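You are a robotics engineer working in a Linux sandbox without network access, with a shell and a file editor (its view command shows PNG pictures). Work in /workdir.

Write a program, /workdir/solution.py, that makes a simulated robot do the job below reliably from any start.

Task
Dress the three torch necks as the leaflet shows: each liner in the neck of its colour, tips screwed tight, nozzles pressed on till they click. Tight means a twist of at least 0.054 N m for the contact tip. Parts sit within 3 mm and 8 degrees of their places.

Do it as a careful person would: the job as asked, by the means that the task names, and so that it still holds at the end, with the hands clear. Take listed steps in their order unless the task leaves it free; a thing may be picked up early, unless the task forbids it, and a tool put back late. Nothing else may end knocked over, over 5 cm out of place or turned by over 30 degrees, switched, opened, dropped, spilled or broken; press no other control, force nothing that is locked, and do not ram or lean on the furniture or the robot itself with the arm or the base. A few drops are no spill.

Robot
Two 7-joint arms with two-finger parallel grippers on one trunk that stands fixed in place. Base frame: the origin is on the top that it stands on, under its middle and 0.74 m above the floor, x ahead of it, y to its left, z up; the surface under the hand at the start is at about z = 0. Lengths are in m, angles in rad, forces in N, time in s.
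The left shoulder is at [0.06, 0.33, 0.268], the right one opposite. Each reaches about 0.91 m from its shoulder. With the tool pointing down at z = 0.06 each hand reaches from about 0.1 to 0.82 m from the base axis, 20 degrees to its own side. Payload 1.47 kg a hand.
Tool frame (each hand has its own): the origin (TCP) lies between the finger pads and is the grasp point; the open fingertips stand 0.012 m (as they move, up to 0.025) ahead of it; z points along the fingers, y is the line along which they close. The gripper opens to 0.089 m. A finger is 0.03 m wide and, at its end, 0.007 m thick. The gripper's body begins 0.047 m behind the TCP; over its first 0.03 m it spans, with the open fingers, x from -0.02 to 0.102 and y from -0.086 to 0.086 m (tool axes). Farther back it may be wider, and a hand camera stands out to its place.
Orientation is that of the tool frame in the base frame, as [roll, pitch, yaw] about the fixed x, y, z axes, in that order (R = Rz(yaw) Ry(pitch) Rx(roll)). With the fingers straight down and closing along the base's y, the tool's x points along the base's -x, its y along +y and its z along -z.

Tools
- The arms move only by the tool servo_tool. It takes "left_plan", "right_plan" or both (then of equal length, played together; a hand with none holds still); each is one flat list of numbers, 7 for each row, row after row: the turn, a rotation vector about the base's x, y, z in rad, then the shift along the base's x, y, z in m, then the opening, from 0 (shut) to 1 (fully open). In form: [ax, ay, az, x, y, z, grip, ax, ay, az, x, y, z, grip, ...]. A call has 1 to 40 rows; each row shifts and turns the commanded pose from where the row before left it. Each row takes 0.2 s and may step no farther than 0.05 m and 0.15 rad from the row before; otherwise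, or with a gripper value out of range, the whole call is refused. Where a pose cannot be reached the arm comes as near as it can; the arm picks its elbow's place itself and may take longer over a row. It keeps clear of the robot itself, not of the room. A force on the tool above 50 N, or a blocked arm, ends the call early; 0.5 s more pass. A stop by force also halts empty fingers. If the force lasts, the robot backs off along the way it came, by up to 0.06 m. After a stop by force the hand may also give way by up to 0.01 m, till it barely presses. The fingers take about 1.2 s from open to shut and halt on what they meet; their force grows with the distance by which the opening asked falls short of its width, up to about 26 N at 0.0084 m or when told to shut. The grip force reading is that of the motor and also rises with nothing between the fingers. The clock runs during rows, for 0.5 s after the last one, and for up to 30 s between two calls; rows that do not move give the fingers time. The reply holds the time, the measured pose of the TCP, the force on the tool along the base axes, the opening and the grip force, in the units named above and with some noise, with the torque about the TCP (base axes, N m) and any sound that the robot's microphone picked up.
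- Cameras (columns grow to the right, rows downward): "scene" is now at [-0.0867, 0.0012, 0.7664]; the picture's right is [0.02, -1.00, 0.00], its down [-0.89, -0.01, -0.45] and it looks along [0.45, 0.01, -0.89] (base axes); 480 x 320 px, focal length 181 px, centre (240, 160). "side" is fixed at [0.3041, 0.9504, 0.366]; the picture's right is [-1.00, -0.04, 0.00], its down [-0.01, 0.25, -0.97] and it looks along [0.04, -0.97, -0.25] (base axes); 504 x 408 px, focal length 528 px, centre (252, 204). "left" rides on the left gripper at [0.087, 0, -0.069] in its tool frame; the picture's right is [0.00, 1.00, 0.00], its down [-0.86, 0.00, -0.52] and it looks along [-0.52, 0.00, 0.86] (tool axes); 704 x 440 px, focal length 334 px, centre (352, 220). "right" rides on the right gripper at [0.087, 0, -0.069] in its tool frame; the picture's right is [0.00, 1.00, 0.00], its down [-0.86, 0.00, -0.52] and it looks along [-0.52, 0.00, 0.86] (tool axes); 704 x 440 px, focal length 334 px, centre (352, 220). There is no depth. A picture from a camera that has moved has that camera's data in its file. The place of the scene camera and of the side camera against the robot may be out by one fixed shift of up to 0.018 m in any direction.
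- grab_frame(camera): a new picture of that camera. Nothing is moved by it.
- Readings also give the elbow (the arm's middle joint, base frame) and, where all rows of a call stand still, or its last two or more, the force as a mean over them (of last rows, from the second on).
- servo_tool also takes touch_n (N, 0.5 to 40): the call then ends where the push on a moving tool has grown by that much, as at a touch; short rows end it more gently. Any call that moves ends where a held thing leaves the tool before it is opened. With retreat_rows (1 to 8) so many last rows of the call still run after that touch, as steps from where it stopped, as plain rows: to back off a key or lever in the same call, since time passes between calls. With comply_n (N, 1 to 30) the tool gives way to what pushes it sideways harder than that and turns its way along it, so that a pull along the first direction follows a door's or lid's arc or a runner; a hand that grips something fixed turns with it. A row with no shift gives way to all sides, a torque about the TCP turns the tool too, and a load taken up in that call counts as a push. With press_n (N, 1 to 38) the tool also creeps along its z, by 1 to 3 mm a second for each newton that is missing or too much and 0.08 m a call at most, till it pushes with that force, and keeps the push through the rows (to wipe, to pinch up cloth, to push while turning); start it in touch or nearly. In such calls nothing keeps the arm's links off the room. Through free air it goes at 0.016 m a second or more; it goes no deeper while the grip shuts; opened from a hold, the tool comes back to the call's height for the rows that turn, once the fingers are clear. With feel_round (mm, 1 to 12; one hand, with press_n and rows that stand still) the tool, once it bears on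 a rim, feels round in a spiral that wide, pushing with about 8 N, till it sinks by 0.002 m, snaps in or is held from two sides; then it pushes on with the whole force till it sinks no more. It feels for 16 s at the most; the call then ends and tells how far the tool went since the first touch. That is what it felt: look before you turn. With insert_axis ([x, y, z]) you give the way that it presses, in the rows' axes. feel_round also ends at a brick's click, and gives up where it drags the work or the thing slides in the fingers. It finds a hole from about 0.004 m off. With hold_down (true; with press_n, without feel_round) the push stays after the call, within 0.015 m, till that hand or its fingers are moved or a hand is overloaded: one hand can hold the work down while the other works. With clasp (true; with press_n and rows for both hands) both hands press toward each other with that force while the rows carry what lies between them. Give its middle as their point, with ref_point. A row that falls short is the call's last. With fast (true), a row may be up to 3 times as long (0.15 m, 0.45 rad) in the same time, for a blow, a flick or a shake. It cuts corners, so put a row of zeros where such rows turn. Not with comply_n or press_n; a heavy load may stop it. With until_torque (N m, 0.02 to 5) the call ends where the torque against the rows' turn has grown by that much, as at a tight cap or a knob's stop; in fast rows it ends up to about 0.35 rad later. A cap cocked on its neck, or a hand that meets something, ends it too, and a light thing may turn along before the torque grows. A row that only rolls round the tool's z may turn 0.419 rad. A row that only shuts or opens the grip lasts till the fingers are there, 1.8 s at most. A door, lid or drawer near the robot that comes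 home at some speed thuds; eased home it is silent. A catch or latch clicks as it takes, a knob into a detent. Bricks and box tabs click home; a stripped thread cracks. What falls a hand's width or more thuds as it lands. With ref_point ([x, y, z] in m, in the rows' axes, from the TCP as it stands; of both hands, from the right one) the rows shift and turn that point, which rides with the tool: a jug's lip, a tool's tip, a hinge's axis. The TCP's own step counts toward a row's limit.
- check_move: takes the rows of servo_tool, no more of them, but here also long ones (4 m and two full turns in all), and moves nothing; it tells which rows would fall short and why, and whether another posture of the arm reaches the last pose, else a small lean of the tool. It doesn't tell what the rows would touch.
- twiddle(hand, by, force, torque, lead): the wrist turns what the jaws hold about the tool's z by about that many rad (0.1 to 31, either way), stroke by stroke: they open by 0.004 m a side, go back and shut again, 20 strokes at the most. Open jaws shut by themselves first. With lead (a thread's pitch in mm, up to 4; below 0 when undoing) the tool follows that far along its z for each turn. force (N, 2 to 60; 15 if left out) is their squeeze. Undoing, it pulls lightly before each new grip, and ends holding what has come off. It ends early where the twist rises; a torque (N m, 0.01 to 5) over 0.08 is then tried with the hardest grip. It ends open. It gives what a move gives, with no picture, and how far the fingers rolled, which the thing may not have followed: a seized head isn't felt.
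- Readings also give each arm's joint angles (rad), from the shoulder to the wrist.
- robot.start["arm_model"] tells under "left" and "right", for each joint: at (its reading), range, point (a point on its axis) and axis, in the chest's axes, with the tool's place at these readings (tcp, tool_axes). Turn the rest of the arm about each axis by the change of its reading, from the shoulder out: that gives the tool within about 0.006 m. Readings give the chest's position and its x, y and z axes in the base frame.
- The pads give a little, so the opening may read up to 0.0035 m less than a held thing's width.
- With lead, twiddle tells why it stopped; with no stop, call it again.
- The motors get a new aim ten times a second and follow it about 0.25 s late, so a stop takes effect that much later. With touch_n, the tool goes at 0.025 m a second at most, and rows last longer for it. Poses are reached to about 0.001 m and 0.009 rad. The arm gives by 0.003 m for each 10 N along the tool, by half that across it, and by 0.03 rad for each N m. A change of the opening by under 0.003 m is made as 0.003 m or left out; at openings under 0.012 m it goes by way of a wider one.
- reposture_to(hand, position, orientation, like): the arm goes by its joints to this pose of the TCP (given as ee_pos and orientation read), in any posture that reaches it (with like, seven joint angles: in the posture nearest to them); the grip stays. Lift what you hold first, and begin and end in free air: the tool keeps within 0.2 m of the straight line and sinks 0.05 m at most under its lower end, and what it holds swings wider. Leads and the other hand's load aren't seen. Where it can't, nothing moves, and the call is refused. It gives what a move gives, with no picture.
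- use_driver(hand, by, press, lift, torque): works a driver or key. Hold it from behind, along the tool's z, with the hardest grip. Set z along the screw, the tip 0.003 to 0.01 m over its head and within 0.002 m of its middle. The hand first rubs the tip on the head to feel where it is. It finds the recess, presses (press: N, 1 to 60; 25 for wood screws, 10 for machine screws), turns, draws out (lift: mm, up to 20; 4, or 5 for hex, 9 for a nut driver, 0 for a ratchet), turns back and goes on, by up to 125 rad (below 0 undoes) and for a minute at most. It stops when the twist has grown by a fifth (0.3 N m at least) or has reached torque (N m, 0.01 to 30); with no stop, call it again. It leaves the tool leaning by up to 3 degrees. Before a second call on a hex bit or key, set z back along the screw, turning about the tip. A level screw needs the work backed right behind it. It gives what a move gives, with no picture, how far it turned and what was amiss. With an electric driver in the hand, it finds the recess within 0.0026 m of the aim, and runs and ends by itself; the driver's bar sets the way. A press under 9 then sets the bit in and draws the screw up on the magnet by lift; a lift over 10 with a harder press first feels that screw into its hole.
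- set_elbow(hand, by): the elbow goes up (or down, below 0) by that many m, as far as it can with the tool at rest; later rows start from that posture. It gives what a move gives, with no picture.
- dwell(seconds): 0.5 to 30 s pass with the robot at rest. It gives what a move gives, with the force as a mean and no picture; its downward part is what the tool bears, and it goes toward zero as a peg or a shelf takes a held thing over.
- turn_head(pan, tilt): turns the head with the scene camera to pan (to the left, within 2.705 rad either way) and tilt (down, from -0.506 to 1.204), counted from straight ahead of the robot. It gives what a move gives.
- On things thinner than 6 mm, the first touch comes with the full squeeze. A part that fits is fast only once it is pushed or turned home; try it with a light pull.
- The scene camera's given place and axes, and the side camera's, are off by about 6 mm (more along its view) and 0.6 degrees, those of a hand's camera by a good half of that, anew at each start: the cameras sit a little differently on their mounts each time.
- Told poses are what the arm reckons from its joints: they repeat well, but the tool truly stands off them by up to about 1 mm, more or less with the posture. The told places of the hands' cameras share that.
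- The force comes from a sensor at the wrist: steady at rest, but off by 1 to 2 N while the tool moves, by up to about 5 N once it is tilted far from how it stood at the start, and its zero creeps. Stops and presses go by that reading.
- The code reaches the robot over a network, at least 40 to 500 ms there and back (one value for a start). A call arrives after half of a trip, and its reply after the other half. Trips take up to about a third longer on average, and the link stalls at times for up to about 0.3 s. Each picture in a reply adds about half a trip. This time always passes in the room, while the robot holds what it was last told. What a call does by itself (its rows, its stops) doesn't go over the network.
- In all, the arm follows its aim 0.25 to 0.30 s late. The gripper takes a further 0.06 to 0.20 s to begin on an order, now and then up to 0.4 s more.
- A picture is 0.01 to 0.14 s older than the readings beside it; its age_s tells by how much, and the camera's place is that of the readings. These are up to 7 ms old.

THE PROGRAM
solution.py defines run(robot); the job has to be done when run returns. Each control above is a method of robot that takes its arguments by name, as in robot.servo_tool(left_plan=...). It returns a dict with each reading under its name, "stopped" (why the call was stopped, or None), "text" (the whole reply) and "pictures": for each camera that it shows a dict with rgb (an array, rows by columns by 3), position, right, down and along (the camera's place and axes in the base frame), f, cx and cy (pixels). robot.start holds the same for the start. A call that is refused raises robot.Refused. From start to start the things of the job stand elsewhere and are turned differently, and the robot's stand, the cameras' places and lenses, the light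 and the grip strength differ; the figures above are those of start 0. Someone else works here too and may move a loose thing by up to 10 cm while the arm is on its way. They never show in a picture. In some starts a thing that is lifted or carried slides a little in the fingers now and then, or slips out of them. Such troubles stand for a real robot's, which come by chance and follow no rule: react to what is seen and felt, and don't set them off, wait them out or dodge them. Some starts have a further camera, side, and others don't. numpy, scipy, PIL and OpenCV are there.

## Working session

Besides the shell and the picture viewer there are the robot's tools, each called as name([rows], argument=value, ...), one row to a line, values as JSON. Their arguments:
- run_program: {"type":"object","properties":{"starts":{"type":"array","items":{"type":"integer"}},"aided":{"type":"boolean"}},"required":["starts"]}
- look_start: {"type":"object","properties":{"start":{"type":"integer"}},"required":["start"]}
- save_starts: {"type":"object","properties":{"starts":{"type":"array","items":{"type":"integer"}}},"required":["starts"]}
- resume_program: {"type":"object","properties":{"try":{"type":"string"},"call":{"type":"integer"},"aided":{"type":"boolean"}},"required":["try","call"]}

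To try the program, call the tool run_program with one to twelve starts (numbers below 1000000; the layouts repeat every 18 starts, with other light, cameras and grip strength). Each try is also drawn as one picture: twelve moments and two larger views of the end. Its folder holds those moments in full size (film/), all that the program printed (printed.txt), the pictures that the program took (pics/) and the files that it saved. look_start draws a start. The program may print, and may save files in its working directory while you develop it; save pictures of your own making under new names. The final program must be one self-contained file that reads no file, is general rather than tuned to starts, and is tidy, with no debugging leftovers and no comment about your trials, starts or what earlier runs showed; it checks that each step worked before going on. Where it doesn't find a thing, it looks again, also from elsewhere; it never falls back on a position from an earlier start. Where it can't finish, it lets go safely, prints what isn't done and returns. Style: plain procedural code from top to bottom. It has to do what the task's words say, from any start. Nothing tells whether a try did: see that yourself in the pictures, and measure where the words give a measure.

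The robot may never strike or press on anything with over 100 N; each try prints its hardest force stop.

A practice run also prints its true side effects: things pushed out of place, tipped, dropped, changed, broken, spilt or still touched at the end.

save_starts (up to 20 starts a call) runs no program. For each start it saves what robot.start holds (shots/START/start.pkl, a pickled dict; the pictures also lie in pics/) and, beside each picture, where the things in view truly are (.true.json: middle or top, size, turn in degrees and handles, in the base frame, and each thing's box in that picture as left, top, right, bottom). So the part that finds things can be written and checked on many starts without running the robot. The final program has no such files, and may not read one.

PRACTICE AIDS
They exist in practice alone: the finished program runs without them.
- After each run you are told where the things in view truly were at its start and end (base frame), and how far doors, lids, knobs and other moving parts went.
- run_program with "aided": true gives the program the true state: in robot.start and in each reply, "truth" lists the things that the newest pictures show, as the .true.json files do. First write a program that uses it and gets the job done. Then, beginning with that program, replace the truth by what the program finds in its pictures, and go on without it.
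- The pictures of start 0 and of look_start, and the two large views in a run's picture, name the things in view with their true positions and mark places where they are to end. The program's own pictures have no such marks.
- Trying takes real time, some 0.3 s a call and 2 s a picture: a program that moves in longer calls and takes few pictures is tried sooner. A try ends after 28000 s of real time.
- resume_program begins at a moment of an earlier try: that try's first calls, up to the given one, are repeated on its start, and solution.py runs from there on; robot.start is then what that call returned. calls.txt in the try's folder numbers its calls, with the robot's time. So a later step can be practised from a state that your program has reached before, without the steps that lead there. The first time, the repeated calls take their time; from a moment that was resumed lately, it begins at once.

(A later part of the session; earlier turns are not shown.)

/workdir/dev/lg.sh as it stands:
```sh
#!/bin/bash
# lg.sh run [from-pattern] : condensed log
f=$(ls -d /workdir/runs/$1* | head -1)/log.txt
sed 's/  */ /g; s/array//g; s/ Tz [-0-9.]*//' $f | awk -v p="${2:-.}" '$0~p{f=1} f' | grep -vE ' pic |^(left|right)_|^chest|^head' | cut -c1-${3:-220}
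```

run_program(starts=[70,71,72,73,74,75,76,77,78,79,80,81], aided=true)

```text
start 70: the program ran to its end; ended at 1604 s after 747 calls; force stops 0; side effects: none; picture: runs/026_start70/film.png
truly, at the start (base frame, m): blue wire liner middle [0.405, 0.3, 0.029], turned -90.0 degrees; insulator ring middle [0.448, 0.096, 0.006], turned -17.0 degrees; gas diffuser middle [0.451, -0.04, 0.007], turned 136.0 degrees; red wire liner middle [0.405, 0.25, 0.029], turned -90.0 degrees; insulator ring middle [0.21, 0.054, 0.006], turned 165.0 degrees; gas diffuser middle [0.395, 0.473, 0.007], turned -123.0 degrees; yellow wire liner middle [0.405, 0.35, 0.029], turned -90.0 degrees; insulator ring middle [0.348, 0.273, 0.006], turned -52.0 degrees; gas diffuser middle [0.129, 0.222, 0.007], turned -42.0 degrees; contact tip middle [0.283, -0.05, 0.006], turned 32.0 degrees; plated nozzle middle [0.192, -0.017, 0.013], turned -32.0 degrees; contact tip middle [0.42, -0.189, 0.006], turned 98.0 degrees; plated nozzle middle [0.18, -0.271, 0.013], turned -130.0 degrees; contact tip middle [0.412, -0.286, 0.006], turned -115.0 degrees; plated nozzle middle [0.324, -0.147, 0.013], turned -6.0 degrees; leaflet middle [0.633, 0.027, 0.133], turned -92.0 degrees
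truly, at the end (base frame, m): blue wire liner middle [0.34, 0.135, 0.117], turned 103.0 degrees; insulator ring middle [0.34, -0.035, 0.098], turned -148.0 degrees; gas diffuser middle [0.34, 0.05, 0.111], turned -38.0 degrees; red wire liner middle [0.34, 0.05, 0.117], turned -108.0 degrees; insulator ring middle [0.34, 0.05, 0.098], turned 177.0 degrees; gas diffuser middle [0.34, 0.135, 0.111], turned 155.0 degrees; yellow wire liner middle [0.34, -0.035, 0.117], turned -135.0 degrees; insulator ring middle [0.34, 0.135, 0.098], turned -70.0 degrees; gas diffuser middle [0.34, -0.035, 0.111], turned -172.0 degrees; contact tip middle [0.34, 0.05, 0.137], turned 103.0 degrees; plated nozzle middle [0.341, 0.05, 0.131], turned 93.0 degrees; contact tip middle [0.34, -0.035, 0.137], turned 105.0 degrees; plated nozzle middle [0.34, -0.035, 0.131], turned 178.0 degrees; contact tip middle [0.34, 0.135, 0.137], turned 105.0 degrees; plated nozzle middle [0.34, 0.135, 0.131], turned -99.0 degrees
the fingers missed the tip; trying again
the tip isn't as it was seen before; trying again
the right arm didn't keep to its way; trying again
the right arm didn't keep to its way; trying again
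All three necks are dressed.

start 71: the program ran to its end; ended at 1488 s after 706 calls; force stops 0; side effects: none; picture: runs/026_start71/film.png
truly, at the start (base frame, m): blue wire liner middle [0.405, 0.1, 0.029], turned -90.0 degrees; insulator ring middle [0.173, -0.159, 0.006], turned 128.0 degrees; gas diffuser middle [0.164, -0.241, 0.007], turned -92.0 degrees; red wire liner middle [0.405, 0.05, 0.029], turned -90.0 degrees; insulator ring middle [0.341, 0.085, 0.006], turned -53.0 degrees; gas diffuser middle [0.398, 0.26, 0.007], turned 0.0 degrees; yellow wire liner middle [0.405, 0.15, 0.029], turned -90.0 degrees; insulator ring middle [0.339, 0.133, 0.006], turned 121.0 degrees; gas diffuser middle [0.179, -0.203, 0.007], turned 168.0 degrees; contact tip middle [0.263, -0.092, 0.006], turned 123.0 degrees; plated nozzle middle [0.216, -0.389, 0.013], turned -17.0 degrees; contact tip middle [0.25, -0.514, 0.006], turned -45.0 degrees; plated nozzle middle [0.458, -0.058, 0.013], turned 134.0 degrees; contact tip middle [0.467, -0.384, 0.006], turned 26.0 degrees; plated nozzle middle [0.443, -0.303, 0.013], turned 93.0 degrees; leaflet middle [0.615, -0.119, 0.133], turned -93.0 degrees
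truly, at the end (base frame, m): blue wire liner middle [0.34, -0.065, 0.117], turned 131.0 degrees; insulator ring middle [0.34, -0.235, 0.098], turned 49.0 degrees; gas diffuser middle [0.34, -0.234, 0.111], turned 34.0 degrees; red wire liner middle [0.34, -0.15, 0.117], turned -110.0 degrees; insulator ring middle [0.34, -0.065, 0.098], turned -123.0 degrees; gas diffuser middle [0.34, -0.065, 0.111], turned -52.0 degrees; insulator ring middle [0.34, -0.15, 0.098], turned 102.0 degrees; gas diffuser middle [0.34, -0.15, 0.111], turned -66.0 degrees; contact tip middle [0.34, -0.065, 0.137], turned 98.0 degrees; plated nozzle middle [0.341, -0.235, 0.131], turned 70.0 degrees; contact tip middle [0.34, -0.235, 0.137], turned 100.0 degrees; plated nozzle middle [0.34, -0.065, 0.131], turned -81.0 degrees; contact tip middle [0.34, -0.15, 0.137], turned -94.0 degrees; plated nozzle middle [0.34, -0.15, 0.131], turned 91.0 degrees
All three necks are dressed.

start 72: the program ran to its end; ended at 1547 s after 761 calls; force stops 0; side effects: none; picture: runs/026_start72/film.png
truly, at the start (base frame, m): blue wire liner middle [0.405, 0.3, 0.029], turned -90.0 degrees; insulator ring middle [0.471, -0.028, 0.006], turned 171.0 degrees; gas diffuser middle [0.512, 0.34, 0.007], turned 4.0 degrees; red wire liner middle [0.405, 0.25, 0.029], turned -90.0 degrees; insulator ring middle [0.235, 0.213, 0.006], turned 19.0 degrees; gas diffuser middle [0.465, 0.307, 0.007], turned 158.0 degrees; yellow wire liner middle [0.405, 0.35, 0.029], turned -90.0 degrees; insulator ring middle [0.254, 0.375, 0.006], turned 44.0 degrees; gas diffuser middle [0.474, 0.145, 0.007], turned 175.0 degrees; contact tip middle [0.183, 0.0, 0.006], turned -104.0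 degrees; plated nozzle middle [0.361, -0.248, 0.013], turned 172.0 degrees; contact tip middle [0.261, -0.163, 0.006], turned 114.0 degrees; plated nozzle middle [0.109, -0.22, 0.013], turned -59.0 degrees; contact tip middle [0.18, -0.356, 0.006], turned -160.0 degrees; plated nozzle middle [0.293, 0.012, 0.013], turned 71.0 degrees; leaflet middle [0.614, 0.065, 0.133], turned -87.0 degrees
truly, at the end (base frame, m): insulator ring middle [0.34, 0.135, 0.098], turned 138.0 degrees; gas diffuser middle [0.34, -0.035, 0.111], turned -57.0 degrees; insulator ring middle [0.34, 0.05, 0.098], turned -176.0 degrees; gas diffuser middle [0.34, 0.05, 0.111], turned 120.0 degrees; insulator ring middle [0.34, -0.035, 0.098], turned -156.0 degrees; gas diffuser middle [0.339, 0.135, 0.111], turned 151.0 degrees; contact tip middle [0.34, 0.05, 0.137], turned 98.0 degrees; plated nozzle middle [0.34, 0.135, 0.131], turned 94.0 degrees; contact tip middle [0.34, 0.135, 0.137], turned -88.0 degrees; plated nozzle middle [0.34, 0.051, 0.131], turned -162.0 degrees; contact tip middle [0.34, -0.035, 0.137], turned 95.0 degrees; plated nozzle middle [0.34, -0.035, 0.131], turned 123.0 degrees
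the blue liner can't be got at; trying again
the blue liner can't be got at; trying again
the blue liner isn't as it was seen before; trying again
the right arm didn't keep to its way; trying again
the right arm didn't keep to its way; trying again
the right arm didn't keep to its way; trying again
the nozzle can't be got at; trying again
All three necks are dressed.

start 73: the program ran to its end; ended at 1609 s after 815 calls; force stops 0; side effects: none; picture: runs/026_start73/film.png
truly, at the start (base frame, m): blue wire liner middle [0.305, 0.15, 0.029], turned -90.0 degrees; insulator ring middle [0.399, 0.249, 0.006], turned -96.0 degrees; gas diffuser middle [0.128, 0.197, 0.007], turned -66.0 degrees; red wire liner middle [0.305, 0.1, 0.029], turned -90.0 degrees; insulator ring middle [0.253, 0.199, 0.006], turned 57.0 degrees; gas diffuser middle [0.321, -0.117, 0.007], turned -143.0 degrees; yellow wire liner middle [0.305, 0.2, 0.029], turned -90.0 degrees; insulator ring middle [0.035, -0.106, 0.006], turned 149.0 degrees; gas diffuser middle [0.138, -0.031, 0.007], turned 3.0 degrees; contact tip middle [0.332, -0.397, 0.006], turned 102.0 degrees; plated nozzle middle [0.227, -0.305, 0.013], turned -169.0 degrees; contact tip middle [0.32, -0.311, 0.006], turned 142.0 degrees; plated nozzle middle [0.354, -0.224, 0.013], turned -179.0 degrees; contact tip middle [0.237, -0.36, 0.006], turned -123.0 degrees; plated nozzle middle [0.152, -0.303, 0.013], turned -91.0 degrees; leaflet middle [0.478, -0.127, 0.133], turned -86.0 degrees
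truly, at the end (base frame, m): blue wire liner middle [0.24, -0.015, 0.117], turned 130.0 degrees; insulator ring middle [0.24, -0.014, 0.098], turned -137.0 degrees; gas diffuser middle [0.24, -0.1, 0.111], turned 107.0 degrees; red wire liner middle [0.24, -0.1, 0.117], turned -108.0 degrees; insulator ring middle [0.24, -0.1, 0.098], turned -145.0 degrees; gas diffuser middle [0.24, -0.185, 0.111], turned -156.0 degrees; yellow wire liner middle [0.24, -0.185, 0.117], turned -167.0 degrees; insulator ring middle [0.24, -0.185, 0.098], turned -9.0 degrees; gas diffuser middle [0.24, -0.015, 0.111], turned -21.0 degrees; contact tip middle [0.24, -0.1, 0.137], turned 102.0 degrees; plated nozzle middle [0.24, -0.099, 0.131], turned -149.0 degrees; contact tip middle [0.24, -0.015, 0.137], turned 105.0 degrees; plated nozzle middle [0.24, -0.015, 0.131], turned 109.0 degrees; plated nozzle middle [0.24, -0.185, 0.131], turned -103.0 degrees
the left arm didn't keep to its way; trying again
the nozzle isn't as it was seen before; trying again
All three necks are dressed.

start 74: the program ran to its end; ended at 1578 s after 723 calls; force stops 0; side effects: none; picture: runs/026_start74/film.png
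truly, at the start (base frame, m): insulator ring middle [0.093, 0.011, 0.006], turned -86.0 degrees; gas diffuser middle [0.054, 0.214, 0.007], turned 115.0 degrees; red wire liner middle [0.305, 0.2, 0.029], turned -90.0 degrees; insulator ring middle [0.115, 0.198, 0.006], turned -164.0 degrees; gas diffuser middle [0.261, 0.204, 0.007], turned 71.0 degrees; insulator ring middle [0.257, 0.381, 0.006], turned -71.0 degrees; gas diffuser middle [0.219, 0.194, 0.007], turned 133.0 degrees; contact tip middle [0.407, -0.164, 0.006], turned -5.0 degrees; plated nozzle middle [0.002, -0.183, 0.013], turned -40.0 degrees; contact tip middle [0.159, -0.106, 0.006], turned -57.0 degrees; plated nozzle middle [0.339, 0.094, 0.013], turned 133.0 degrees; contact tip middle [0.446, -0.255, 0.006], turned -50.0 degrees; plated nozzle middle [0.237, -0.223, 0.013], turned -33.0 degrees; leaflet middle [0.518, 0.105, 0.133], turned -99.0 degrees
truly, at the end (base frame, m): insulator ring middle [0.239, 0.0, 0.098], turned 101.0 degrees; gas diffuser middle [0.24, -0.085, 0.111], turned 0.0 degrees; red wire liner middle [0.24, 0.0, 0.117], turned -76.0 degrees; insulator ring middle [0.239, 0.085, 0.098], turned 56.0 degrees; gas diffuser middle [0.239, 0.085, 0.111], turned -117.0 degrees; insulator ring middle [0.24, -0.085, 0.098], turned 104.0 degrees; gas diffuser middle [0.24, 0.0, 0.111], turned 128.0 degrees; contact tip middle [0.24, -0.085, 0.137], turned 86.0 degrees; plated nozzle middle [0.24, -0.084, 0.131], turned -100.0 degrees; contact tip middle [0.24, 0.085, 0.137], turned 95.0 degrees; plated nozzle middle [0.24, 0.085, 0.131], turned -95.0 degrees; contact tip middle [0.24, 0.0, 0.137], turned 99.0 degrees; plated nozzle middle [0.24, 0.0, 0.131], turned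 -82.0 degrees
All three necks are dressed.

start 75: the program ran to its end; ended at 1593 s after 829 calls; force stops 0; side effects: none; picture: runs/026_start75/film.png
truly, at the start (base frame, m): blue wire liner middle [0.405, 0.2, 0.029], turned -90.0 degrees; insulator ring middle [0.341, 0.164, 0.006], turned -113.0 degrees; gas diffuser middle [0.152, 0.36, 0.007], turned 75.0 degrees; red wire liner middle [0.405, 0.15, 0.029], turned -90.0 degrees; insulator ring middle [0.222, -0.077, 0.006], turned 162.0 degrees; gas diffuser middle [0.195, 0.007, 0.007], turned -133.0 degrees; yellow wire liner middle [0.405, 0.25, 0.029], turned -90.0 degrees; insulator ring middle [0.348, 0.299, 0.006], turned 113.0 degrees; gas diffuser middle [0.173, 0.305, 0.007], turned 117.0 degrees; contact tip middle [0.439, 0.027, 0.006], turned 2.0 degrees; plated nozzle middle [0.106, -0.158, 0.013], turned 6.0 degrees; contact tip middle [0.214, -0.293, 0.006], turned -45.0 degrees; plated nozzle middle [0.457, -0.128, 0.013], turned 109.0 degrees; contact tip middle [0.242, -0.16, 0.006], turned -170.0 degrees; plated nozzle middle [0.426, -0.245, 0.013], turned -23.0 degrees; leaflet middle [0.622, -0.076, 0.133], turned -81.0 degrees
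truly, at the end (base frame, m): blue wire liner middle [0.34, 0.035, 0.117], turned -173.0 degrees; insulator ring middle [0.34, -0.051, 0.098], turned -129.0 degrees; gas diffuser middle [0.34, -0.135, 0.111], turned -131.0 degrees; red wire liner middle [0.339, -0.05, 0.117], turned -101.0 degrees; insulator ring middle [0.34, 0.035, 0.098], turned 178.0 degrees; gas diffuser middle [0.34, 0.035, 0.111], turned -116.0 degrees; yellow wire liner middle [0.34, -0.135, 0.117], turned -140.0 degrees; insulator ring middle [0.341, -0.135, 0.098], turned 60.0 degrees; gas diffuser middle [0.34, -0.05, 0.111], turned -40.0 degrees; contact tip middle [0.34, -0.05, 0.137], turned 72.0 degrees; plated nozzle middle [0.34, -0.135, 0.131], turned 71.0 degrees; contact tip middle [0.34, -0.135, 0.137], turned 104.0 degrees; plated nozzle middle [0.34, -0.05, 0.131], turned -78.0 degrees; contact tip middle [0.34, 0.035, 0.137], turned 90.0 degrees; plated nozzle middle [0.341, 0.035, 0.131], turned -91.0 degrees
the fingers met something on their way to the tip; trying again
the fingers met something on their way to the tip; trying again
the fingers met something on their way to the tip; trying again
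the tip isn't as it was seen before; trying again
All three necks are dressed.

start 76: the program ran to its end; ended at 1392 s after 725 calls; force stops 0; side effects: none; picture: runs/026_start76/film.png
truly, at the start (base frame, m): blue wire liner middle [0.305, 0.25, 0.029], turned -90.0 degrees; insulator ring middle [0.243, 0.178, 0.006], turned -11.0 degrees; gas diffuser middle [0.329, 0.065, 0.007], turned 32.0 degrees; red wire liner middle [0.305, 0.2, 0.029], turned -90.0 degrees; insulator ring middle [0.097, 0.07, 0.006], turned -75.0 degrees; gas diffuser middle [0.101, 0.202, 0.007], turned -28.0 degrees; yellow wire liner middle [0.305, 0.3, 0.029], turned -90.0 degrees; insulator ring middle [0.174, 0.055, 0.006], turned -98.0 degrees; gas diffuser middle [0.244, 0.224, 0.007], turned 72.0 degrees; contact tip middle [0.185, -0.212, 0.006], turned -167.0 degrees; plated nozzle middle [0.393, -0.383, 0.013], turned 155.0 degrees; contact tip middle [0.369, -0.208, 0.006], turned 164.0 degrees; plated nozzle middle [0.249, -0.319, 0.013], turned 27.0 degrees; contact tip middle [0.342, 0.013, 0.006], turned -43.0 degrees; plated nozzle middle [0.087, -0.074, 0.013], turned 174.0 degrees; leaflet middle [0.525, -0.084, 0.133], turned -93.0 degrees
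truly, at the end (base frame, m): insulator ring middle [0.24, 0.085, 0.098], turned 88.0 degrees; gas diffuser middle [0.24, 0.085, 0.111], turned -157.0 degrees; insulator ring middle [0.24, 0.0, 0.098], turned -86.0 degrees; gas diffuser middle [0.24, -0.085, 0.111], turned 162.0 degrees; insulator ring middle [0.241, -0.085, 0.098], turned -106.0 degrees; contact tip middle [0.24, 0.0, 0.137], turned -122.0 degrees; plated nozzle middle [0.24, 0.0, 0.131], turned 103.0 degrees; contact tip middle [0.24, 0.085, 0.137], turned 76.0 degrees; plated nozzle middle [0.24, -0.085, 0.131], turned 74.0 degrees; contact tip middle [0.24, -0.085, 0.137], turned -91.0 degrees; plated nozzle middle [0.24, 0.085, 0.131], turned -99.0 degrees
All three necks are dressed.

start 77: the program ran to its end; ended at 1564 s after 727 calls; force stops 0; side effects: none; picture: runs/026_start77/film.png
truly, at the start (base frame, m): blue wire liner middle [0.405, 0.2, 0.029], turned -90.0 degrees; insulator ring middle [0.238, 0.081, 0.006], turned -75.0 degrees; gas diffuser middle [0.441, -0.072, 0.007], turned 140.0 degrees; red wire liner middle [0.405, 0.15, 0.029], turned -90.0 degrees; insulator ring middle [0.242, 0.194, 0.006], turned 43.0 degrees; gas diffuser middle [0.146, 0.017, 0.007], turned -83.0 degrees; yellow wire liner middle [0.405, 0.25, 0.029], turned -90.0 degrees; insulator ring middle [0.091, 0.102, 0.006], turned -151.0 degrees; gas diffuser middle [0.2, 0.305, 0.007], turned -90.0 degrees; contact tip middle [0.203, -0.038, 0.006], turned 50.0 degrees; plated nozzle middle [0.201, -0.443, 0.013], turned 41.0 degrees; contact tip middle [0.175, -0.204, 0.006], turned -122.0 degrees; plated nozzle middle [0.249, -0.249, 0.013], turned -125.0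 degrees; contact tip middle [0.201, -0.101, 0.006], turned 162.0 degrees; plated nozzle middle [0.339, -0.303, 0.013], turned 70.0 degrees; leaflet middle [0.591, 0.025, 0.133], turned -92.0 degrees
truly, at the end (base frame, m): blue wire liner middle [0.34, 0.035, 0.117], turned 98.0 degrees; insulator ring middle [0.34, 0.035, 0.098], turned 83.0 degrees; gas diffuser middle [0.34, -0.05, 0.111], turned 176.0 degrees; red wire liner middle [0.339, -0.05, 0.117], turned -105.0 degrees; insulator ring middle [0.339, -0.05, 0.098], turned 35.0 degrees; gas diffuser middle [0.34, 0.035, 0.111], turned -126.0 degrees; yellow wire liner middle [0.34, -0.135, 0.117], turned -141.0 degrees; insulator ring middle [0.34, -0.135, 0.098], turned -157.0 degrees; gas diffuser middle [0.34, -0.135, 0.111], turned 82.0 degrees; contact tip middle [0.34, 0.035, 0.137], turned 82.0 degrees; plated nozzle middle [0.34, -0.135, 0.131], turned -94.0 degrees; contact tip middle [0.34, -0.135, 0.137], turned 82.0 degrees; plated nozzle middle [0.34, -0.05, 0.131], turned 79.0 degrees; contact tip middle [0.34, -0.05, 0.137], turned 90.0 degrees; plated nozzle middle [0.34, 0.035, 0.131], turned -77.0 degrees
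the blue liner isn't as it was seen before; trying again
All three necks are dressed.

start 78: the program ran to its end; ended at 1385 s after 725 calls; force stops 0; side effects: none; picture: runs/026_start78/film.png
truly, at the start (base frame, m): blue wire liner middle [0.355, 0.15, 0.029], turned -90.0 degrees; insulator ring middle [0.468, 0.062, 0.006], turned -154.0 degrees; gas diffuser middle [0.111, -0.094, 0.007], turned 91.0 degrees; red wire liner middle [0.355, 0.1, 0.029], turned -90.0 degrees; insulator ring middle [0.172, 0.021, 0.006], turned -93.0 degrees; gas diffuser middle [0.185, -0.142, 0.007], turned 151.0 degrees; yellow wire liner middle [0.355, 0.2, 0.029], turned -90.0 degrees; insulator ring middle [0.453, 0.206, 0.006], turned 178.0 degrees; gas diffuser middle [0.414, 0.004, 0.007], turned -90.0 degrees; contact tip middle [0.222, -0.374, 0.006], turned -16.0 degrees; plated nozzle middle [0.399, -0.282, 0.013], turned -158.0 degrees; contact tip middle [0.401, -0.101, 0.006], turned -30.0 degrees; plated nozzle middle [0.183, -0.184, 0.013], turned 1.0 degrees; contact tip middle [0.422, -0.382, 0.006], turned 142.0 degrees; plated nozzle middle [0.114, -0.411, 0.013], turned -160.0 degrees; leaflet middle [0.571, -0.198, 0.133], turned -90.0 degrees
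truly, at the end (base frame, m): blue wire liner middle [0.29, -0.015, 0.117], turned 129.0 degrees; insulator ring middle [0.29, -0.015, 0.098], turned 124.0 degrees; gas diffuser middle [0.29, -0.099, 0.111], turned 111.0 degrees; red wire liner middle [0.29, -0.1, 0.117], turned -105.0 degrees; insulator ring middle [0.29, -0.099, 0.098], turned -75.0 degrees; gas diffuser middle [0.29, -0.185, 0.111], turned 66.0 degrees; yellow wire liner middle [0.29, -0.185, 0.117], turned -126.0 degrees; insulator ring middle [0.29, -0.185, 0.098], turned 134.0 degrees; gas diffuser middle [0.29, -0.015, 0.111], turned -117.0 degrees; contact tip middle [0.29, -0.185, 0.137], turned -84.0 degrees; plated nozzle middle [0.29, -0.014, 0.131], turned -94.0 degrees; contact tip middle [0.29, -0.015, 0.137], turned 111.0 degrees; plated nozzle middle [0.29, -0.1, 0.131], turned 111.0 degrees; contact tip middle [0.29, -0.1, 0.137], turned 133.0 degrees; plated nozzle middle [0.291, -0.185, 0.131], turned 103.0 degrees
All three necks are dressed.

start 79: the program ran to its end; ended at 1992 s after 1069 calls; force stops 0; side effects: none; picture: runs/026_start79/film.png
truly, at the start (base frame, m): blue wire liner middle [0.355, 0.25, 0.029], turned -90.0 degrees; insulator ring middle [0.385, 0.065, 0.006], turned -28.0 degrees; gas diffuser middle [0.3, 0.187, 0.007], turned 50.0 degrees; red wire liner middle [0.355, 0.2, 0.029], turned -90.0 degrees; insulator ring middle [0.481, 0.304, 0.006], turned 78.0 degrees; gas diffuser middle [0.28, 0.252, 0.007], turned -69.0 degrees; yellow wire liner middle [0.355, 0.3, 0.029], turned -90.0 degrees; insulator ring middle [0.133, 0.163, 0.006], turned -68.0 degrees; gas diffuser middle [0.212, 0.403, 0.007], turned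 -20.0 degrees; contact tip middle [0.277, -0.198, 0.006], turned -163.0 degrees; plated nozzle middle [0.262, -0.326, 0.013], turned 100.0 degrees; contact tip middle [0.222, -0.105, 0.006], turned -99.0 degrees; plated nozzle middle [0.14, -0.14, 0.013], turned 168.0 degrees; contact tip middle [0.344, -0.16, 0.006], turned 28.0 degrees; plated nozzle middle [0.14, -0.395, 0.013], turned -93.0 degrees; leaflet middle [0.55, -0.089, 0.133], turned -83.0 degrees
truly, at the end (base frame, m): blue wire liner middle [0.29, 0.085, 0.117], turned 118.0 degrees; insulator ring middle [0.29, -0.085, 0.098], turned 10.0 degrees; gas diffuser middle [0.29, 0.085, 0.111], turned 53.0 degrees; red wire liner middle [0.29, 0.0, 0.117], turned -112.0 degrees; insulator ring middle [0.29, 0.084, 0.098], turned 46.0 degrees; gas diffuser middle [0.29, 0.0, 0.111], turned -76.0 degrees; yellow wire liner middle [0.29, -0.085, 0.117], turned -136.0 degrees; insulator ring middle [0.29, 0.0, 0.098], turned 59.0 degrees; gas diffuser middle [0.29, -0.085, 0.111], turned 142.0 degrees; contact tip middle [0.29, 0.085, 0.137], turned -93.0 degrees; plated nozzle middle [0.29, 0.0, 0.131], turned 57.0 degrees; contact tip middle [0.29, -0.085, 0.137], turned 111.0 degrees; plated nozzle middle [0.289, 0.086, 0.132], turned -100.0 degrees; contact tip middle [0.29, 0.0, 0.137], turned -87.0 degrees; plated nozzle middle [0.29, -0.085, 0.131], turned 115.0 degrees
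the nozzle isn't to be seen on the blue neck
the nozzle isn't to be seen on the blue neck
the nozzle doesn't go onto the blue neck; trying again
the nozzle has turned in the fingers; trying again
the nozzle doesn't go onto the blue neck; trying again
the nozzle isn't as it was seen before; trying again
the nozzle isn't as it was seen before; trying again
the nozzle isn't as it was seen before; trying again
the right arm didn't keep to its way; trying again
the right arm didn't keep to its way; trying again
the right arm didn't keep to its way; trying again
the right arm didn't keep to its way; trying again
All three necks are dressed.

start 80: the program ran to its end; ended at 1460 s after 744 calls; force stops 0; side effects: none; picture: runs/026_start80/film.png
truly, at the start (base frame, m): blue wire liner middle [0.405, 0.2, 0.029], turned -90.0 degrees; insulator ring middle [0.449, 0.082, 0.006], turned 118.0 degrees; gas diffuser middle [0.262, -0.127, 0.007], turned -179.0 degrees; red wire liner middle [0.405, 0.15, 0.029], turned -90.0 degrees; insulator ring middle [0.223, -0.09, 0.006], turned 11.0 degrees; gas diffuser middle [0.26, 0.289, 0.007], turned -36.0 degrees; yellow wire liner middle [0.405, 0.25, 0.029], turned -90.0 degrees; insulator ring middle [0.323, 0.258, 0.006], turned -80.0 degrees; gas diffuser middle [0.553, 0.333, 0.007], turned -10.0 degrees; contact tip middle [0.341, -0.236, 0.006], turned 55.0 degrees; plated nozzle middle [0.458, -0.089, 0.013], turned 84.0 degrees; contact tip middle [0.297, -0.41, 0.006], turned -28.0 degrees; plated nozzle middle [0.43, -0.311, 0.013], turned 85.0 degrees; contact tip middle [0.265, -0.022, 0.006], turned 178.0 degrees; plated nozzle middle [0.172, -0.287, 0.013], turned -32.0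 degrees; leaflet middle [0.621, -0.052, 0.133], turned -82.0 degrees
truly, at the end (base frame, m): insulator ring middle [0.34, -0.049, 0.098], turned 110.0 degrees; gas diffuser middle [0.34, 0.036, 0.111], turned -172.0 degrees; red wire liner middle [0.339, -0.05, 0.117], turned -110.0 degrees; insulator ring middle [0.34, 0.035, 0.098], turned 22.0 degrees; gas diffuser middle [0.34, -0.135, 0.111], turned 105.0 degrees; insulator ring middle [0.34, -0.134, 0.098], turned -110.0 degrees; gas diffuser middle [0.34, -0.05, 0.111], turned -64.0 degrees; contact tip middle [0.34, 0.035, 0.137], turned -78.0 degrees; plated nozzle middle [0.34, -0.05, 0.131], turned -87.0 degrees; contact tip middle [0.34, -0.135, 0.137], turned 79.0 degrees; plated nozzle middle [0.34, 0.035, 0.131], turned -87.0 degrees; contact tip middle [0.34, -0.05, 0.137], turned -115.0 degrees; plated nozzle middle [0.34, -0.135, 0.131], turned -61.0 degrees
the yellow liner left the fingers; trying again
All three necks are dressed.

start 81: the program ran to its end; ended at 1504 s after 777 calls; force stops 0; side effects: none; picture: runs/026_start81/film.png
truly, at the start (base frame, m): blue wire liner middle [0.405, 0.2, 0.029], turned -90.0 degrees; insulator ring middle [0.459, 0.074, 0.006], turned -49.0 degrees; gas diffuser middle [0.433, 0.006, 0.007], turned -79.0 degrees; red wire liner middle [0.405, 0.15, 0.029], turned -90.0 degrees; insulator ring middle [0.496, 0.314, 0.006], turned -64.0 degrees; gas diffuser middle [0.342, 0.24, 0.007], turned 115.0 degrees; yellow wire liner middle [0.405, 0.25, 0.029], turned -90.0 degrees; insulator ring middle [0.303, 0.379, 0.006], turned -98.0 degrees; gas diffuser middle [0.34, 0.133, 0.007], turned -133.0 degrees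; contact tip middle [0.193, -0.337, 0.006], turned 70.0 degrees; plated nozzle middle [0.381, -0.496, 0.013], turned -165.0 degrees; contact tip middle [0.434, -0.241, 0.006], turned -28.0 degrees; plated nozzle middle [0.224, -0.012, 0.013], turned 87.0 degrees; contact tip middle [0.273, -0.032, 0.006], turned -20.0 degrees; plated nozzle middle [0.305, -0.317, 0.013], turned -34.0 degrees; leaflet middle [0.626, -0.075, 0.133], turned -90.0 degrees
truly, at the end (base frame, m): blue wire liner middle [0.339, 0.035, 0.117], turned 99.0 degrees; insulator ring middle [0.34, -0.136, 0.098], turned 160.0 degrees; gas diffuser middle [0.34, 0.035, 0.111], turned -88.0 degrees; red wire liner middle [0.34, -0.05, 0.117], turned -104.0 degrees; insulator ring middle [0.34, 0.035, 0.098], turned -119.0 degrees; gas diffuser middle [0.34, -0.135, 0.111], turned 76.0 degrees; yellow wire liner middle [0.34, -0.135, 0.117], turned -138.0 degrees; insulator ring middle [0.34, -0.05, 0.098], turned -178.0 degrees; gas diffuser middle [0.34, -0.05, 0.111], turned -134.0 degrees; contact tip middle [0.34, -0.135, 0.137], turned 81.0 degrees; plated nozzle middle [0.34, -0.05, 0.131], turned -85.0 degrees; contact tip middle [0.34, 0.035, 0.137], turned 93.0 degrees; plated nozzle middle [0.34, -0.135, 0.131], turned 52.0 degrees; contact tip middle [0.34, -0.05, 0.137], turned 103.0 degrees; plated nozzle middle [0.34, 0.035, 0.131], turned 94.0 degrees
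the fingers missed the ring; trying again
the nozzle left the fingers; trying again
All three necks are dressed.
```

```bash
cd /workdir; dev/lg.sh 026_start79 '===== nozzle blue' 210 | awk '/===== nozzle red/{exit} {print}' | grep -vE 'repos|^ part|^ plan' | sed "s/stopped in row/stop/; s/: the force on the tool changed.*/ touch/" | grep -E '!!!|lift|lower|gauge|push_home|heard|press_n|^[a-z]' | cut -c1-230 | head -70
```

```text
pick nozzle
pass_over left
 gauge fit 0.46 in tool [ 9.5 -0.1 11.7] [-1. 0.003 -0.002] moved [ 1.2 -0.1 -1.6] foot [390.6 -8.4 81.4] [ 0.003 -0.693 0.721] bias {'l': ([0.9, 0.4, 0.8]), 'r': ([ 0.5, 0.9, -0.7])} | truth d=[ 0.3 -2.8 -0.9]
bring_to_neck right nozzle blue
set_on right blue
 gauge fit 0.35 in tool [-0.4 -0.2 51.5] [-0.009 0.004 -1. ] moved [-0.3 -0.2 -1.4] foot [290.8 85.9 177. ] [0.01 0.001 1. ] bias {'l': ([-0.3, -0. , -0.7]), 'r': ([0.1, 0.6, 0.5])} | truth d=[-1.1 0.1 0. ] til
 gauge fit 0.40 in tool [-0.6 -0.2 51.8] [-0.013 0.005 -1. ] moved [-0.2 -0. 0.3] foot [291. 84.9 159.9] [0.005 0.002 1. ] bias {'l': ([-0.3, -0. , -0.8]), 'r': ([0.3, 0.5, 0.6])} | truth d=[-2.1 0.1 1.1] tilt 
 587 servo r 1104.6 [291.5 85.5 159.7] F [0.3, 0.7, -0.4] w 0.026 {'press_n': 8, 'feel_round': 3} e [ 2.6 0.4 -9. ] [ 2. 21. -3.] ['the right tool went since the first touch: [0.0023, -0.0003, -0.0086]', 'stopp
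 lowered to [292. 85.9 108.5] | truth d=[-1. 0.1 28.5] tilt 2 yaw -102.0 z [0.109, 0.164]
 588 servo r 1106.2 [291.6 85.6 159.6] F [-1.2, -2.2, 5.8] w 0.026 {'press_n': 6} e [ 0.1 0.1 -0.1] [-3. 2. -1.] 
finish right nozzle blue
 lift 4.7 | truth d=[0.5 0.6 6. ] tilt 2 yaw -102.0 z [0.109, 0.164]
push_home right nozzle blue 0.004679727761026866
 lift None | truth d=[1.5 2.6 4. ] tilt 7 yaw -102.0 z [0.106, 0.164]
!!! the nozzle isn't to be seen on the blue neck
bring_to_neck left nozzle blue
finish left nozzle blue
 lift None | truth d=[1.5 2.6 4. ] tilt 7 yaw -102.0 z [0.106, 0.164]
!!! the nozzle isn't to be seen on the blue neck
pick nozzle
pass_over right
 gauge fit 0.50 in tool [ 8.8 -0. 15.9] [-1. 0. 0.002] moved [ 0.4 -0. -0.6] foot [391. -48.6 80.2] [0. 0.7 0.714] bias {'l': ([ 1.5, -0.4, 0.5]), 'r': ([ 0.3, 0.9, -0.7])} | truth d=[-0. -0.3 0.5] tilt 44 yaw 
bring_to_neck left nozzle blue
set_on left blue
 gauge fit 0.39 in tool [-2.2 -0. 52.9] [-0.005 0. -1. ] moved [-1.7 -0. 1. ] foot [293.7 85.2 174.7] [0.005 0.002 1. ] bias {'l': ([ 1.4, -0.1, 0.7]), 'r': ([ 0.1, 0.4, -0.7])} | truth d=[-1.8 -0.2 0.3] tilt 0
 gauge fit 0.36 in tool [-1.9 0. 52.8] [-0.008 -0. -1. ] moved [ 0.3 0. -0.1] foot [290.3 84.2 161.9] [0.001 0.001 1. ] bias {'l': ([ 1.3, -0.1, 0.9]), 'r': ([ 0.1, 0.4, -0.5])} | truth d=[-1.4 -0.2 0.1] tilt 1
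 665 servo l 1233.7 [285.7 82.3 210.4] F [-1.8, 0.5, 0.7] w 0.0256 {'press_n': 8, 'feel_round': 3} e [-0.8 -3.6 -3.3] [ 2. -10. -9.] ['the left tool went since the first touch: [-0.0014, -0.0029, -0.0032]', 'he
 667 servo l 1252.1 [289. 83.4 207.7] F [-3.0, 3.0, 8.6] w 0.0252 {'press_n': 8, 'feel_round': 3} e [ 3.3 1.1 -2.7] [-0. 1. 19.] ['the left tool went since the first touch: [0.0026, 0.0014, -0.0025]']
 lowered to [293.1 83.7 155.8] | truth d=[ -2.1 2.3 -24.8] tilt 3 yaw -103.0 z [0.103, 0.159]
 gauge fit 0.23 in tool [-1.9 0.2 49.9] [ 0.076 -0.001 -0.997] moved [-0.1 0.2 -2.9] foot [292.6 83.3 158.6] [-0.092 -0.011 0.996] bias {'l': ([ 1.1, -0.4, 0.7]), 'r': ([-0.3, 0.8, 0.3])} | truth d=[ 0.9 -0. -0
 gauge fit 0.28 in tool [-2.3 0.4 49.9] [ 0.087 -0.008 -0.996] moved [-0.4 0.2 0. ] foot [290.3 85.5 160.4] [-0.01 0.001 1. ] bias {'l': ([ 1.3, -0.3, 0.7]), 'r': ([-0.1, 0.8, 0.4])} | truth d=[ 1. 0.5 -0.4] ti
 678 servo l 1263.0 [294.1 85.6 201.3] F [-0.3, 0.5, 1.1] w 0.0248 {'press_n': 8, 'feel_round': 3} e [ 2.9 -0.4 -7.9] [ -4. -7. -24.] ['the left tool went since the first touch: [0.0023, 0.0003, -0.0078]', 'sto
 680 servo l 1281.4 [292.2 85.9 196.8] F [-0.6, -1.8, 6.6] w 0.0248 {'press_n': 8, 'feel_round': 3} e [-1.9 0.3 -4.5] [-11. -1. -2.] ['the left tool went since the first touch: [-0.002, 0.0007, -0.0045]']
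 lowered to [291.9 84.6 147.6] | truth d=[ -1.9 0.4 -16.6] tilt 0 yaw -99.0 z [0.104, 0.158]
 gauge fit 0.32 in tool [-1.3 -0.1 47.3] [ 0.017 0.003 -1. ] moved [ 1. -0.5 -2.6] foot [289.3 86.6 158.5] [0.063 0.021 0.998] bias {'l': ([ 0.5, -0.5, 0.4]), 'r': ([-0.1, 0.8, 0.1])} | truth d=[-0. 0.8 -0.5] t
 gauge fit 0.39 in tool [-1.6 -0.2 47.6] [ 0.014 0.006 -1. ] moved [-0.3 -0.1 0.3] foot [290.8 86. 160.1] [ 0.003 -0.007 1. ] bias {'l': ([ 0.9, -0.5, 0.8]), 'r': ([-0.1, 0.8, 0.1])} | truth d=[-0.9 0.2 -0.1] t
 691 servo l 1291.7 [287.3 87.4 197.3] F [0.2, -0.2, 1.2] w 0.0248 {'press_n': 8, 'feel_round': 3} e [-1.5 1.7 -8.1] [ -4. -11. 15.] ['the left tool went since the first touch: [-0.0018, 0.0021, -0.008]', 'stop
 693 servo l 1310.1 [286. 87. 194.4] F [0.7, -3.8, 6.6] w 0.0248 {'press_n': 8, 'feel_round': 3} e [-1.3 -0.4 -2.9] [-15. -9. 10.] ['the left tool went since the first touch: [-0.0016, 0.0002, -0.003]']
 lowered to [288.7 85.9 147.6] | truth d=[ 0.3 0.1 -16.6] tilt 3 yaw -98.0 z [0.103, 0.159]
!!! the nozzle doesn't go onto the blue neck; trying again
make_safe
bring_to_neck left nozzle blue
set_on left blue
 gauge fit 0.31 in tool [-2.7 -0.3 45.5] [ 0.043 0.012 -0.999] moved [-1.2 -0.1 -2.1] foot [292. 86.2 177.6] [-0.021 -0.02 1. ] bias {'l': ([1. , 0. , 0.5]), 'r': ([-0.5, 0.1, -0.1])} | truth d=[-0.4 -0.7 -0.6]
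 gauge fit 0.35 in tool [-2. -0.3 44.8] [ 0.047 0.013 -0.999] moved [ 0.8 -0.1 -0.7] foot [289.3 84.6 160.7] [-0.005 0.001 1. ] bias {'l': ([0.7, 0. , 0.7]), 'r': ([0.4, 0.4, 0. ])} | truth d=[-0.2 0.3 -0.7] ti
 714 servo l 1347.2 [287.7 81.8 197.3] F [-0.5, 0.1, 1.0] w 0.0248 {'press_n': 8, 'feel_round': 3} e [-2.4 -3.5 -6.9] [ 12. -10. -5.] ['the left tool went since the first touch: [-0.0033, -0.0023, -0.0066]', 's
 716 servo l 1365.5 [289.9 81.3 195.4] F [-4.1, 5.6, 8.3] w 0.0248 {'press_n': 8, 'feel_round': 3} e [ 2.2 -0.5 -1.9] [ 9. 6. 19.] ['the left tool went since the first touch: [0.0019, -0.0003, -0.0017]']
 lowered to [290.5 82.3 151.2] | truth d=[ 0.5 1.7 -20.2] tilt 2 yaw -95.0 z [0.103, 0.159]
 gauge fit 0.28 in tool [-1.4 -0. 40.3] [ 0.134 0.002 -0.991] moved [ 0.6 0.3 -4.5] foot [290.2 81.7 156.9] [-0.054 -0.09 0.994] bias {'l': ([1. , 0. , 1.4]), 'r': ([0.2, 0.4, 0.3])} | truth d=[ 3.3 -0.3 3.2] t
 gauge fit 0.33 in tool [-4.7 -0.1 42.2] [ 0.143 0.001 -0.99 ] moved [-3.3 -0.1 1.8] foot [291.6 85.3 161.6] [-0.012 0.004 1. ] bias {'l': ([-0.6, -0.7, -0.2]), 'r': ([0.2, 0.5, 0.1])} | truth d=[ 0.8 0.6 -0.6]
!!! the nozzle has turned in the fingers; trying again
make_safe
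bring_to_neck left nozzle blue
set_on left blue
 gauge fit 0.28 in tool [-3.4 0. 42.9] [ 0.107 -0.002 -0.994] moved [1.3 0.2 0.7] foot [290. 83.3 174.4] [0.002 0.036 0.999] bias {'l': ([-0.2, -0.5, 0.1]), 'r': ([0. , 0.6, 0.5])} | truth d=[ 0.9 0.7 -0.4] til
 gauge fit 0.26 in tool [-3.5 0. 43. ] [ 0.107 -0.002 -0.994] moved [-0. 0. 0.1] foot [290.1 85. 159.6] [-0.002 0.003 1. ] bias {'l': ([-0.5, -0.7, 0. ]), 'r': ([0.2, 1.1, 0.4])} | truth d=[ 0.9 0.9 -0.6] tilt 
 743 servo l 1400.8 [293.9 85.5 195.2] F [-0.8, 0.5, 1.0] w 0.0248 {'press_n': 8, 'feel_round': 3} e [ 3. -1.7 -7.1] [ 6. 28. 3.] ['the left tool went since the first touch: [0.0025, -0.0006, -0.0073]', 'stoppe
 745 servo l 1419.1 [293.4 85.9 192.9] F [-4.8, 3.2, 9.1] w 0.0248 {'press_n': 8, 'feel_round': 3} e [-0.5 0.4 -2.3] [3. 7. 1.] ['the left tool went since the first touch: [-0.0005, 0.0004, -0.0021]']
 lowered to [291.5 84.4 149.8] | truth d=[ -0.5 0.6 -18.8] tilt 4 yaw -98.0 z [0.103, 0.159]
 gauge fit 0.22 in tool [-4.5 0.2 43.4] [ 0.111 -0.009 -0.994] moved [-1. 0.1 0.5] foot [293.8 85.3 158.3] [ 0.03 -0.008 1. ] bias {'l': ([0.2, 0.1, 1.4]), 'r': ([0.2, 1. , 0.3])} | truth d=[ 0.4 -0.1 -1.3] til
 gauge fit 0.18 in tool [-4.2 0.2 42.9] [ 0.116 -0.01 -0.993] moved [ 0.3 0. -0.5] foot [290.6 84.9 158.6] [-0.008 -0.002 1. ] bias {'l': ([ 0.1, -0.9, 0.2]), 'r': ([0.2, 1. , 0.3])} | truth d=[ 0.6 0.1 -0.6] t
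 757 servo l 1443.6 [291.6 86.1 192.5] F [-7.3, 0.5, 9.8] w 0.0248 {'press_n': 8, 'feel_round': 3} e [ 1. -0.5 -1.6] [ 3. 1. -3.] ['the left tool went since the first touch: [0.0012, -0.0004, -0.0014]']
 759 servo l 1461.7 [291.9 87.2 192. ] F [-5.8, 1.5, 9.6] w 0.0248 {'press_n': 8, 'feel_round': 3} e [ 0.3 1.1 -0.6] [ 7. -2. -7.] ['the left tool went since the first touch: [0.0, 0.0012, -0.0007]']
 lowered to [292.3 86. 149.1] | truth d=[ -0.3 0. -18.1] tilt 5 yaw -99.0 z [0.103, 0.16]
 gauge fit 0.23 in tool [-4.6 0.2 42.3] [ 0.124 -0.01 -0.992] moved [-0.4 0. -0.7] foot [294.3 88.6 156.6] [-0.008 -0.017 1. ] bias {'l': ([1.3, 0.4, 0.5]), 'r': ([0.3, 0.9, 0.2])} | truth d=[-1.1 -1.2 -0.6] ti
 gauge fit 0.24 in tool [-4.1 0.2 41.4] [ 0.132 -0.008 -0.991] moved [ 0.5 -0.1 -0.8] foot [291.2 82.8 161.4] [-0.007 -0.004 1. ] bias {'l': ([ 0.5, -1.2, -0. ]), 'r': ([0.2, 1. , 0.1])} | truth d=[0. 1.3 0.6] 
 gauge fit 0.28 in tool [-4.3 0.2 41.7] [ 0.13 -0.01 -0.991] moved [-0.2 0.1 0.3] foot [291.7 85.8 161.4] [-0.004 0.007 1. ] bias {'l': ([ 0.7, -0.9, 0.3]), 'r': ([0.3, 1.1, 0.2])} | truth d=[-0.6 -0. -0.4] til
 776 servo l 1477.3 [291.8 88.8 192.4] F [-0.6, -0.5, 0.5] w 0.0248 {'press_n': 8, 'feel_round': 3} e [ 3.4 0.9 -8.2] [-10. 2. -13.] ['the left tool went since the first touch: [0.0013, 0.0021, -0.0083]', 'stop
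 778 servo l 1495.6 [288.8 88.5 190.8] F [0.7, 2.2, 7.1] w 0.0248 {'press_n': 8, 'feel_round': 3} e [-3. -0.3 -1.6] [ -0. -6. -20.] ['the left tool went since the first touch: [-0.003, -0.0001, -0.0016]']
 lowered to [290. 86. 149.3] | truth d=[ 0. 0. -18.3] tilt 2 yaw -100.0 z [0.104, 0.158]
```

```bash
cd /workdir; grep -h -B3 "keep to its way" runs/026_start{70,72,73,79}/log.txt | sed 's/  */ /g; s/array//g; s/ F \[.*\] Tz [-0-9.]*//' | grep -v make_safe | cut -c1-260 | head -50
```

```text
 695 servo r 1509.3 [484.2 -56.4 329. ] w 0.0255 e [-0.3 -0.4 -0.3] [-2. 3. -1.] 
 696 servo r 1510.6 [505.8 -65.2 324.7] w 0.0255 e [-0.1 -0.6 0.1] [ 2. -1. -4.] 
 697 servo r 1511.9 [501.8 -71.8 304.1] w 0.0255 e [-0.4 -0.4 0.1] [-1. -2. 2.] 
!!! the right arm didn't keep to its way; trying again
--
 703 servo r 1519.0 [509.6 17.3 570. ] w 0.0255 e [ 0.1 -0.2 -0.7] [-1. 2. 5.] 
 704 servo r 1520.2 [523.9 -18.6 552.6] w 0.0255 e [-0.5 1. -0.7] [3. 1. 4.] 
 705 servo r 1522.0 [524.1 -43.9 455.7] w 0.0255 e [ 0.1 0.3 -0.3] [ 2. 4. -2.] 
!!! the right arm didn't keep to its way; trying again
--
 479 servo r 953.7 [ 515. -401.7 192.2] w 0.014 e [-0.5 -0.3 0.3] [-2. 2. -3.] 
 480 servo r 954.8 [ 507.9 -423.2 188.5] w 0.014 e [ 0.2 -0.4 0.1] [-5. -2. -1.] 
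 481 servo r 956.2 [ 461.7 -420.1 135.3] w 0.014 e [-0. 0.2 0.2] [ 1. -2. -2.] 
!!! the right arm didn't keep to its way; trying again
--
 626 servo r 1306.5 [500.7 -29.3 331.1] w 0.0256 e [-0. 0.4 -0.1] [-1. 4. 1.] 
 627 servo r 1307.6 [522.4 -24.5 328.2] w 0.0256 e [-0.1 -0.5 -0.1] [-0. 5. -0.] 
 628 servo r 1308.8 [518.6 -17.3 309.1] w 0.0252 e [ 0.4 -0.9 0.1] [ 1. -2. -3.] 
!!! the right arm didn't keep to its way; trying again
--
 634 servo r 1315.4 [483. 71.8 654.3] w 0.0252 e [-0.1 0.7 -0.5] [-1. -3. -2.] 
 635 servo r 1316.8 [512.1 37.8 629.2] w 0.0252 e [-0.1 1.5 -1.1] [-4. 4. 3.] 
 636 servo r 1318.3 [527.2 23.8 522.1] w 0.0252 e [-0.5 -1.9 0. ] [-4. -1. 3.] 
!!! the right arm didn't keep to its way; trying again
--
 660 repos r 1326.3 [330.3 10.2 299.1] w 0.0255 e [-0.1 0.6 -0.9] [-0. -4. 6.] 
 661 repos r 1329.7 [241.3 -99.1 227.2] w 0.0255 e [-0.1 0.3 -0.2] [ 2. 0. -2.] 
 662 repos l 1335.2 [ 86.4 293.9 895.8] w 0.0416 e [-0.7 0.1 -0.1] [-0. -1. -3.] (([-2.18, -0.52, -0.64, 1.36, 2.34, 2.37, -0.43]), ([-0.78, -1.07, -0.21, 1.37, 0.78, 1.37, -0.42])) 
!!! the left arm didn't keep to its way; trying again
--
 955 servo r 1823.0 [ 494.2 -418.4 211.4] w 0.0224 e [ 0. 0.8 -0. ] [ 2. -2. -1.] 
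 956 servo r 1824.2 [ 495.2 -359.2 214.9] w 0.0224 e [ 0.1 0.1 -0. ] [ 2. 2. -2.] 
 957 servo r 1825.6 [ 452.4 -314.6 168.2] w 0.0224 e [-0.4 0.2 -0.4] [-3. -2. -1.] 
!!! the right arm didn't keep to its way; trying again
--
 964 servo r 1835.5 [ 477.4 -100.5 486.2] w 0.0224 e [1.1 0.1 0.5] [3. 1. 6.] 
 965 servo r 1836.9 [407.7 -11.6 473.4] w 0.0224 e [0.3 0.3 0.3] [ 2. 1. -1.] 
 966 servo r 1838.5 [335.2 47.4 389.7] w 0.0224 e [ 1.3 -0.4 -0.4] [ 1. -2. -1.] 
!!! the right arm didn't keep to its way; trying again
--
 972 servo r 1845.4 [481.9 -71.2 451.1] w 0.0224 e [-0.2 0.5 -0.5] [ 4. -3. 2.] 
 973 servo r 1846.8 [492. -99.3 400.5] w 0.0224 e [-0.7 0.5 -1.3] [ 2. -0. 4.] 
 974 servo r 1848.9 [ 490. -140.7 321.7] w 0.0224 e [-0.2 -0.1 -1.6] [ 1. -1. 2.] 
!!! the right arm didn't keep to its way; trying again
--
 980 servo r 1854.8 [ 534.6 -117.7 400. ] w 0.0224 e [ 0.8 -0.4 -0.1] [ 6. 5. -1.] 
 981 servo r 1855.9 [518.4 -99.8 360.4] w 0.0224 e [ 0.7 -0.5 0.1] [5. 2. 3.] 
 982 servo r 1857.1 [491.1 -98.8 286.7] w 0.0224 e [ 0.1 -0.5 -0.4] [ 5. 2. -3.] 
!!! the right arm didn't keep to its way; trying again
```

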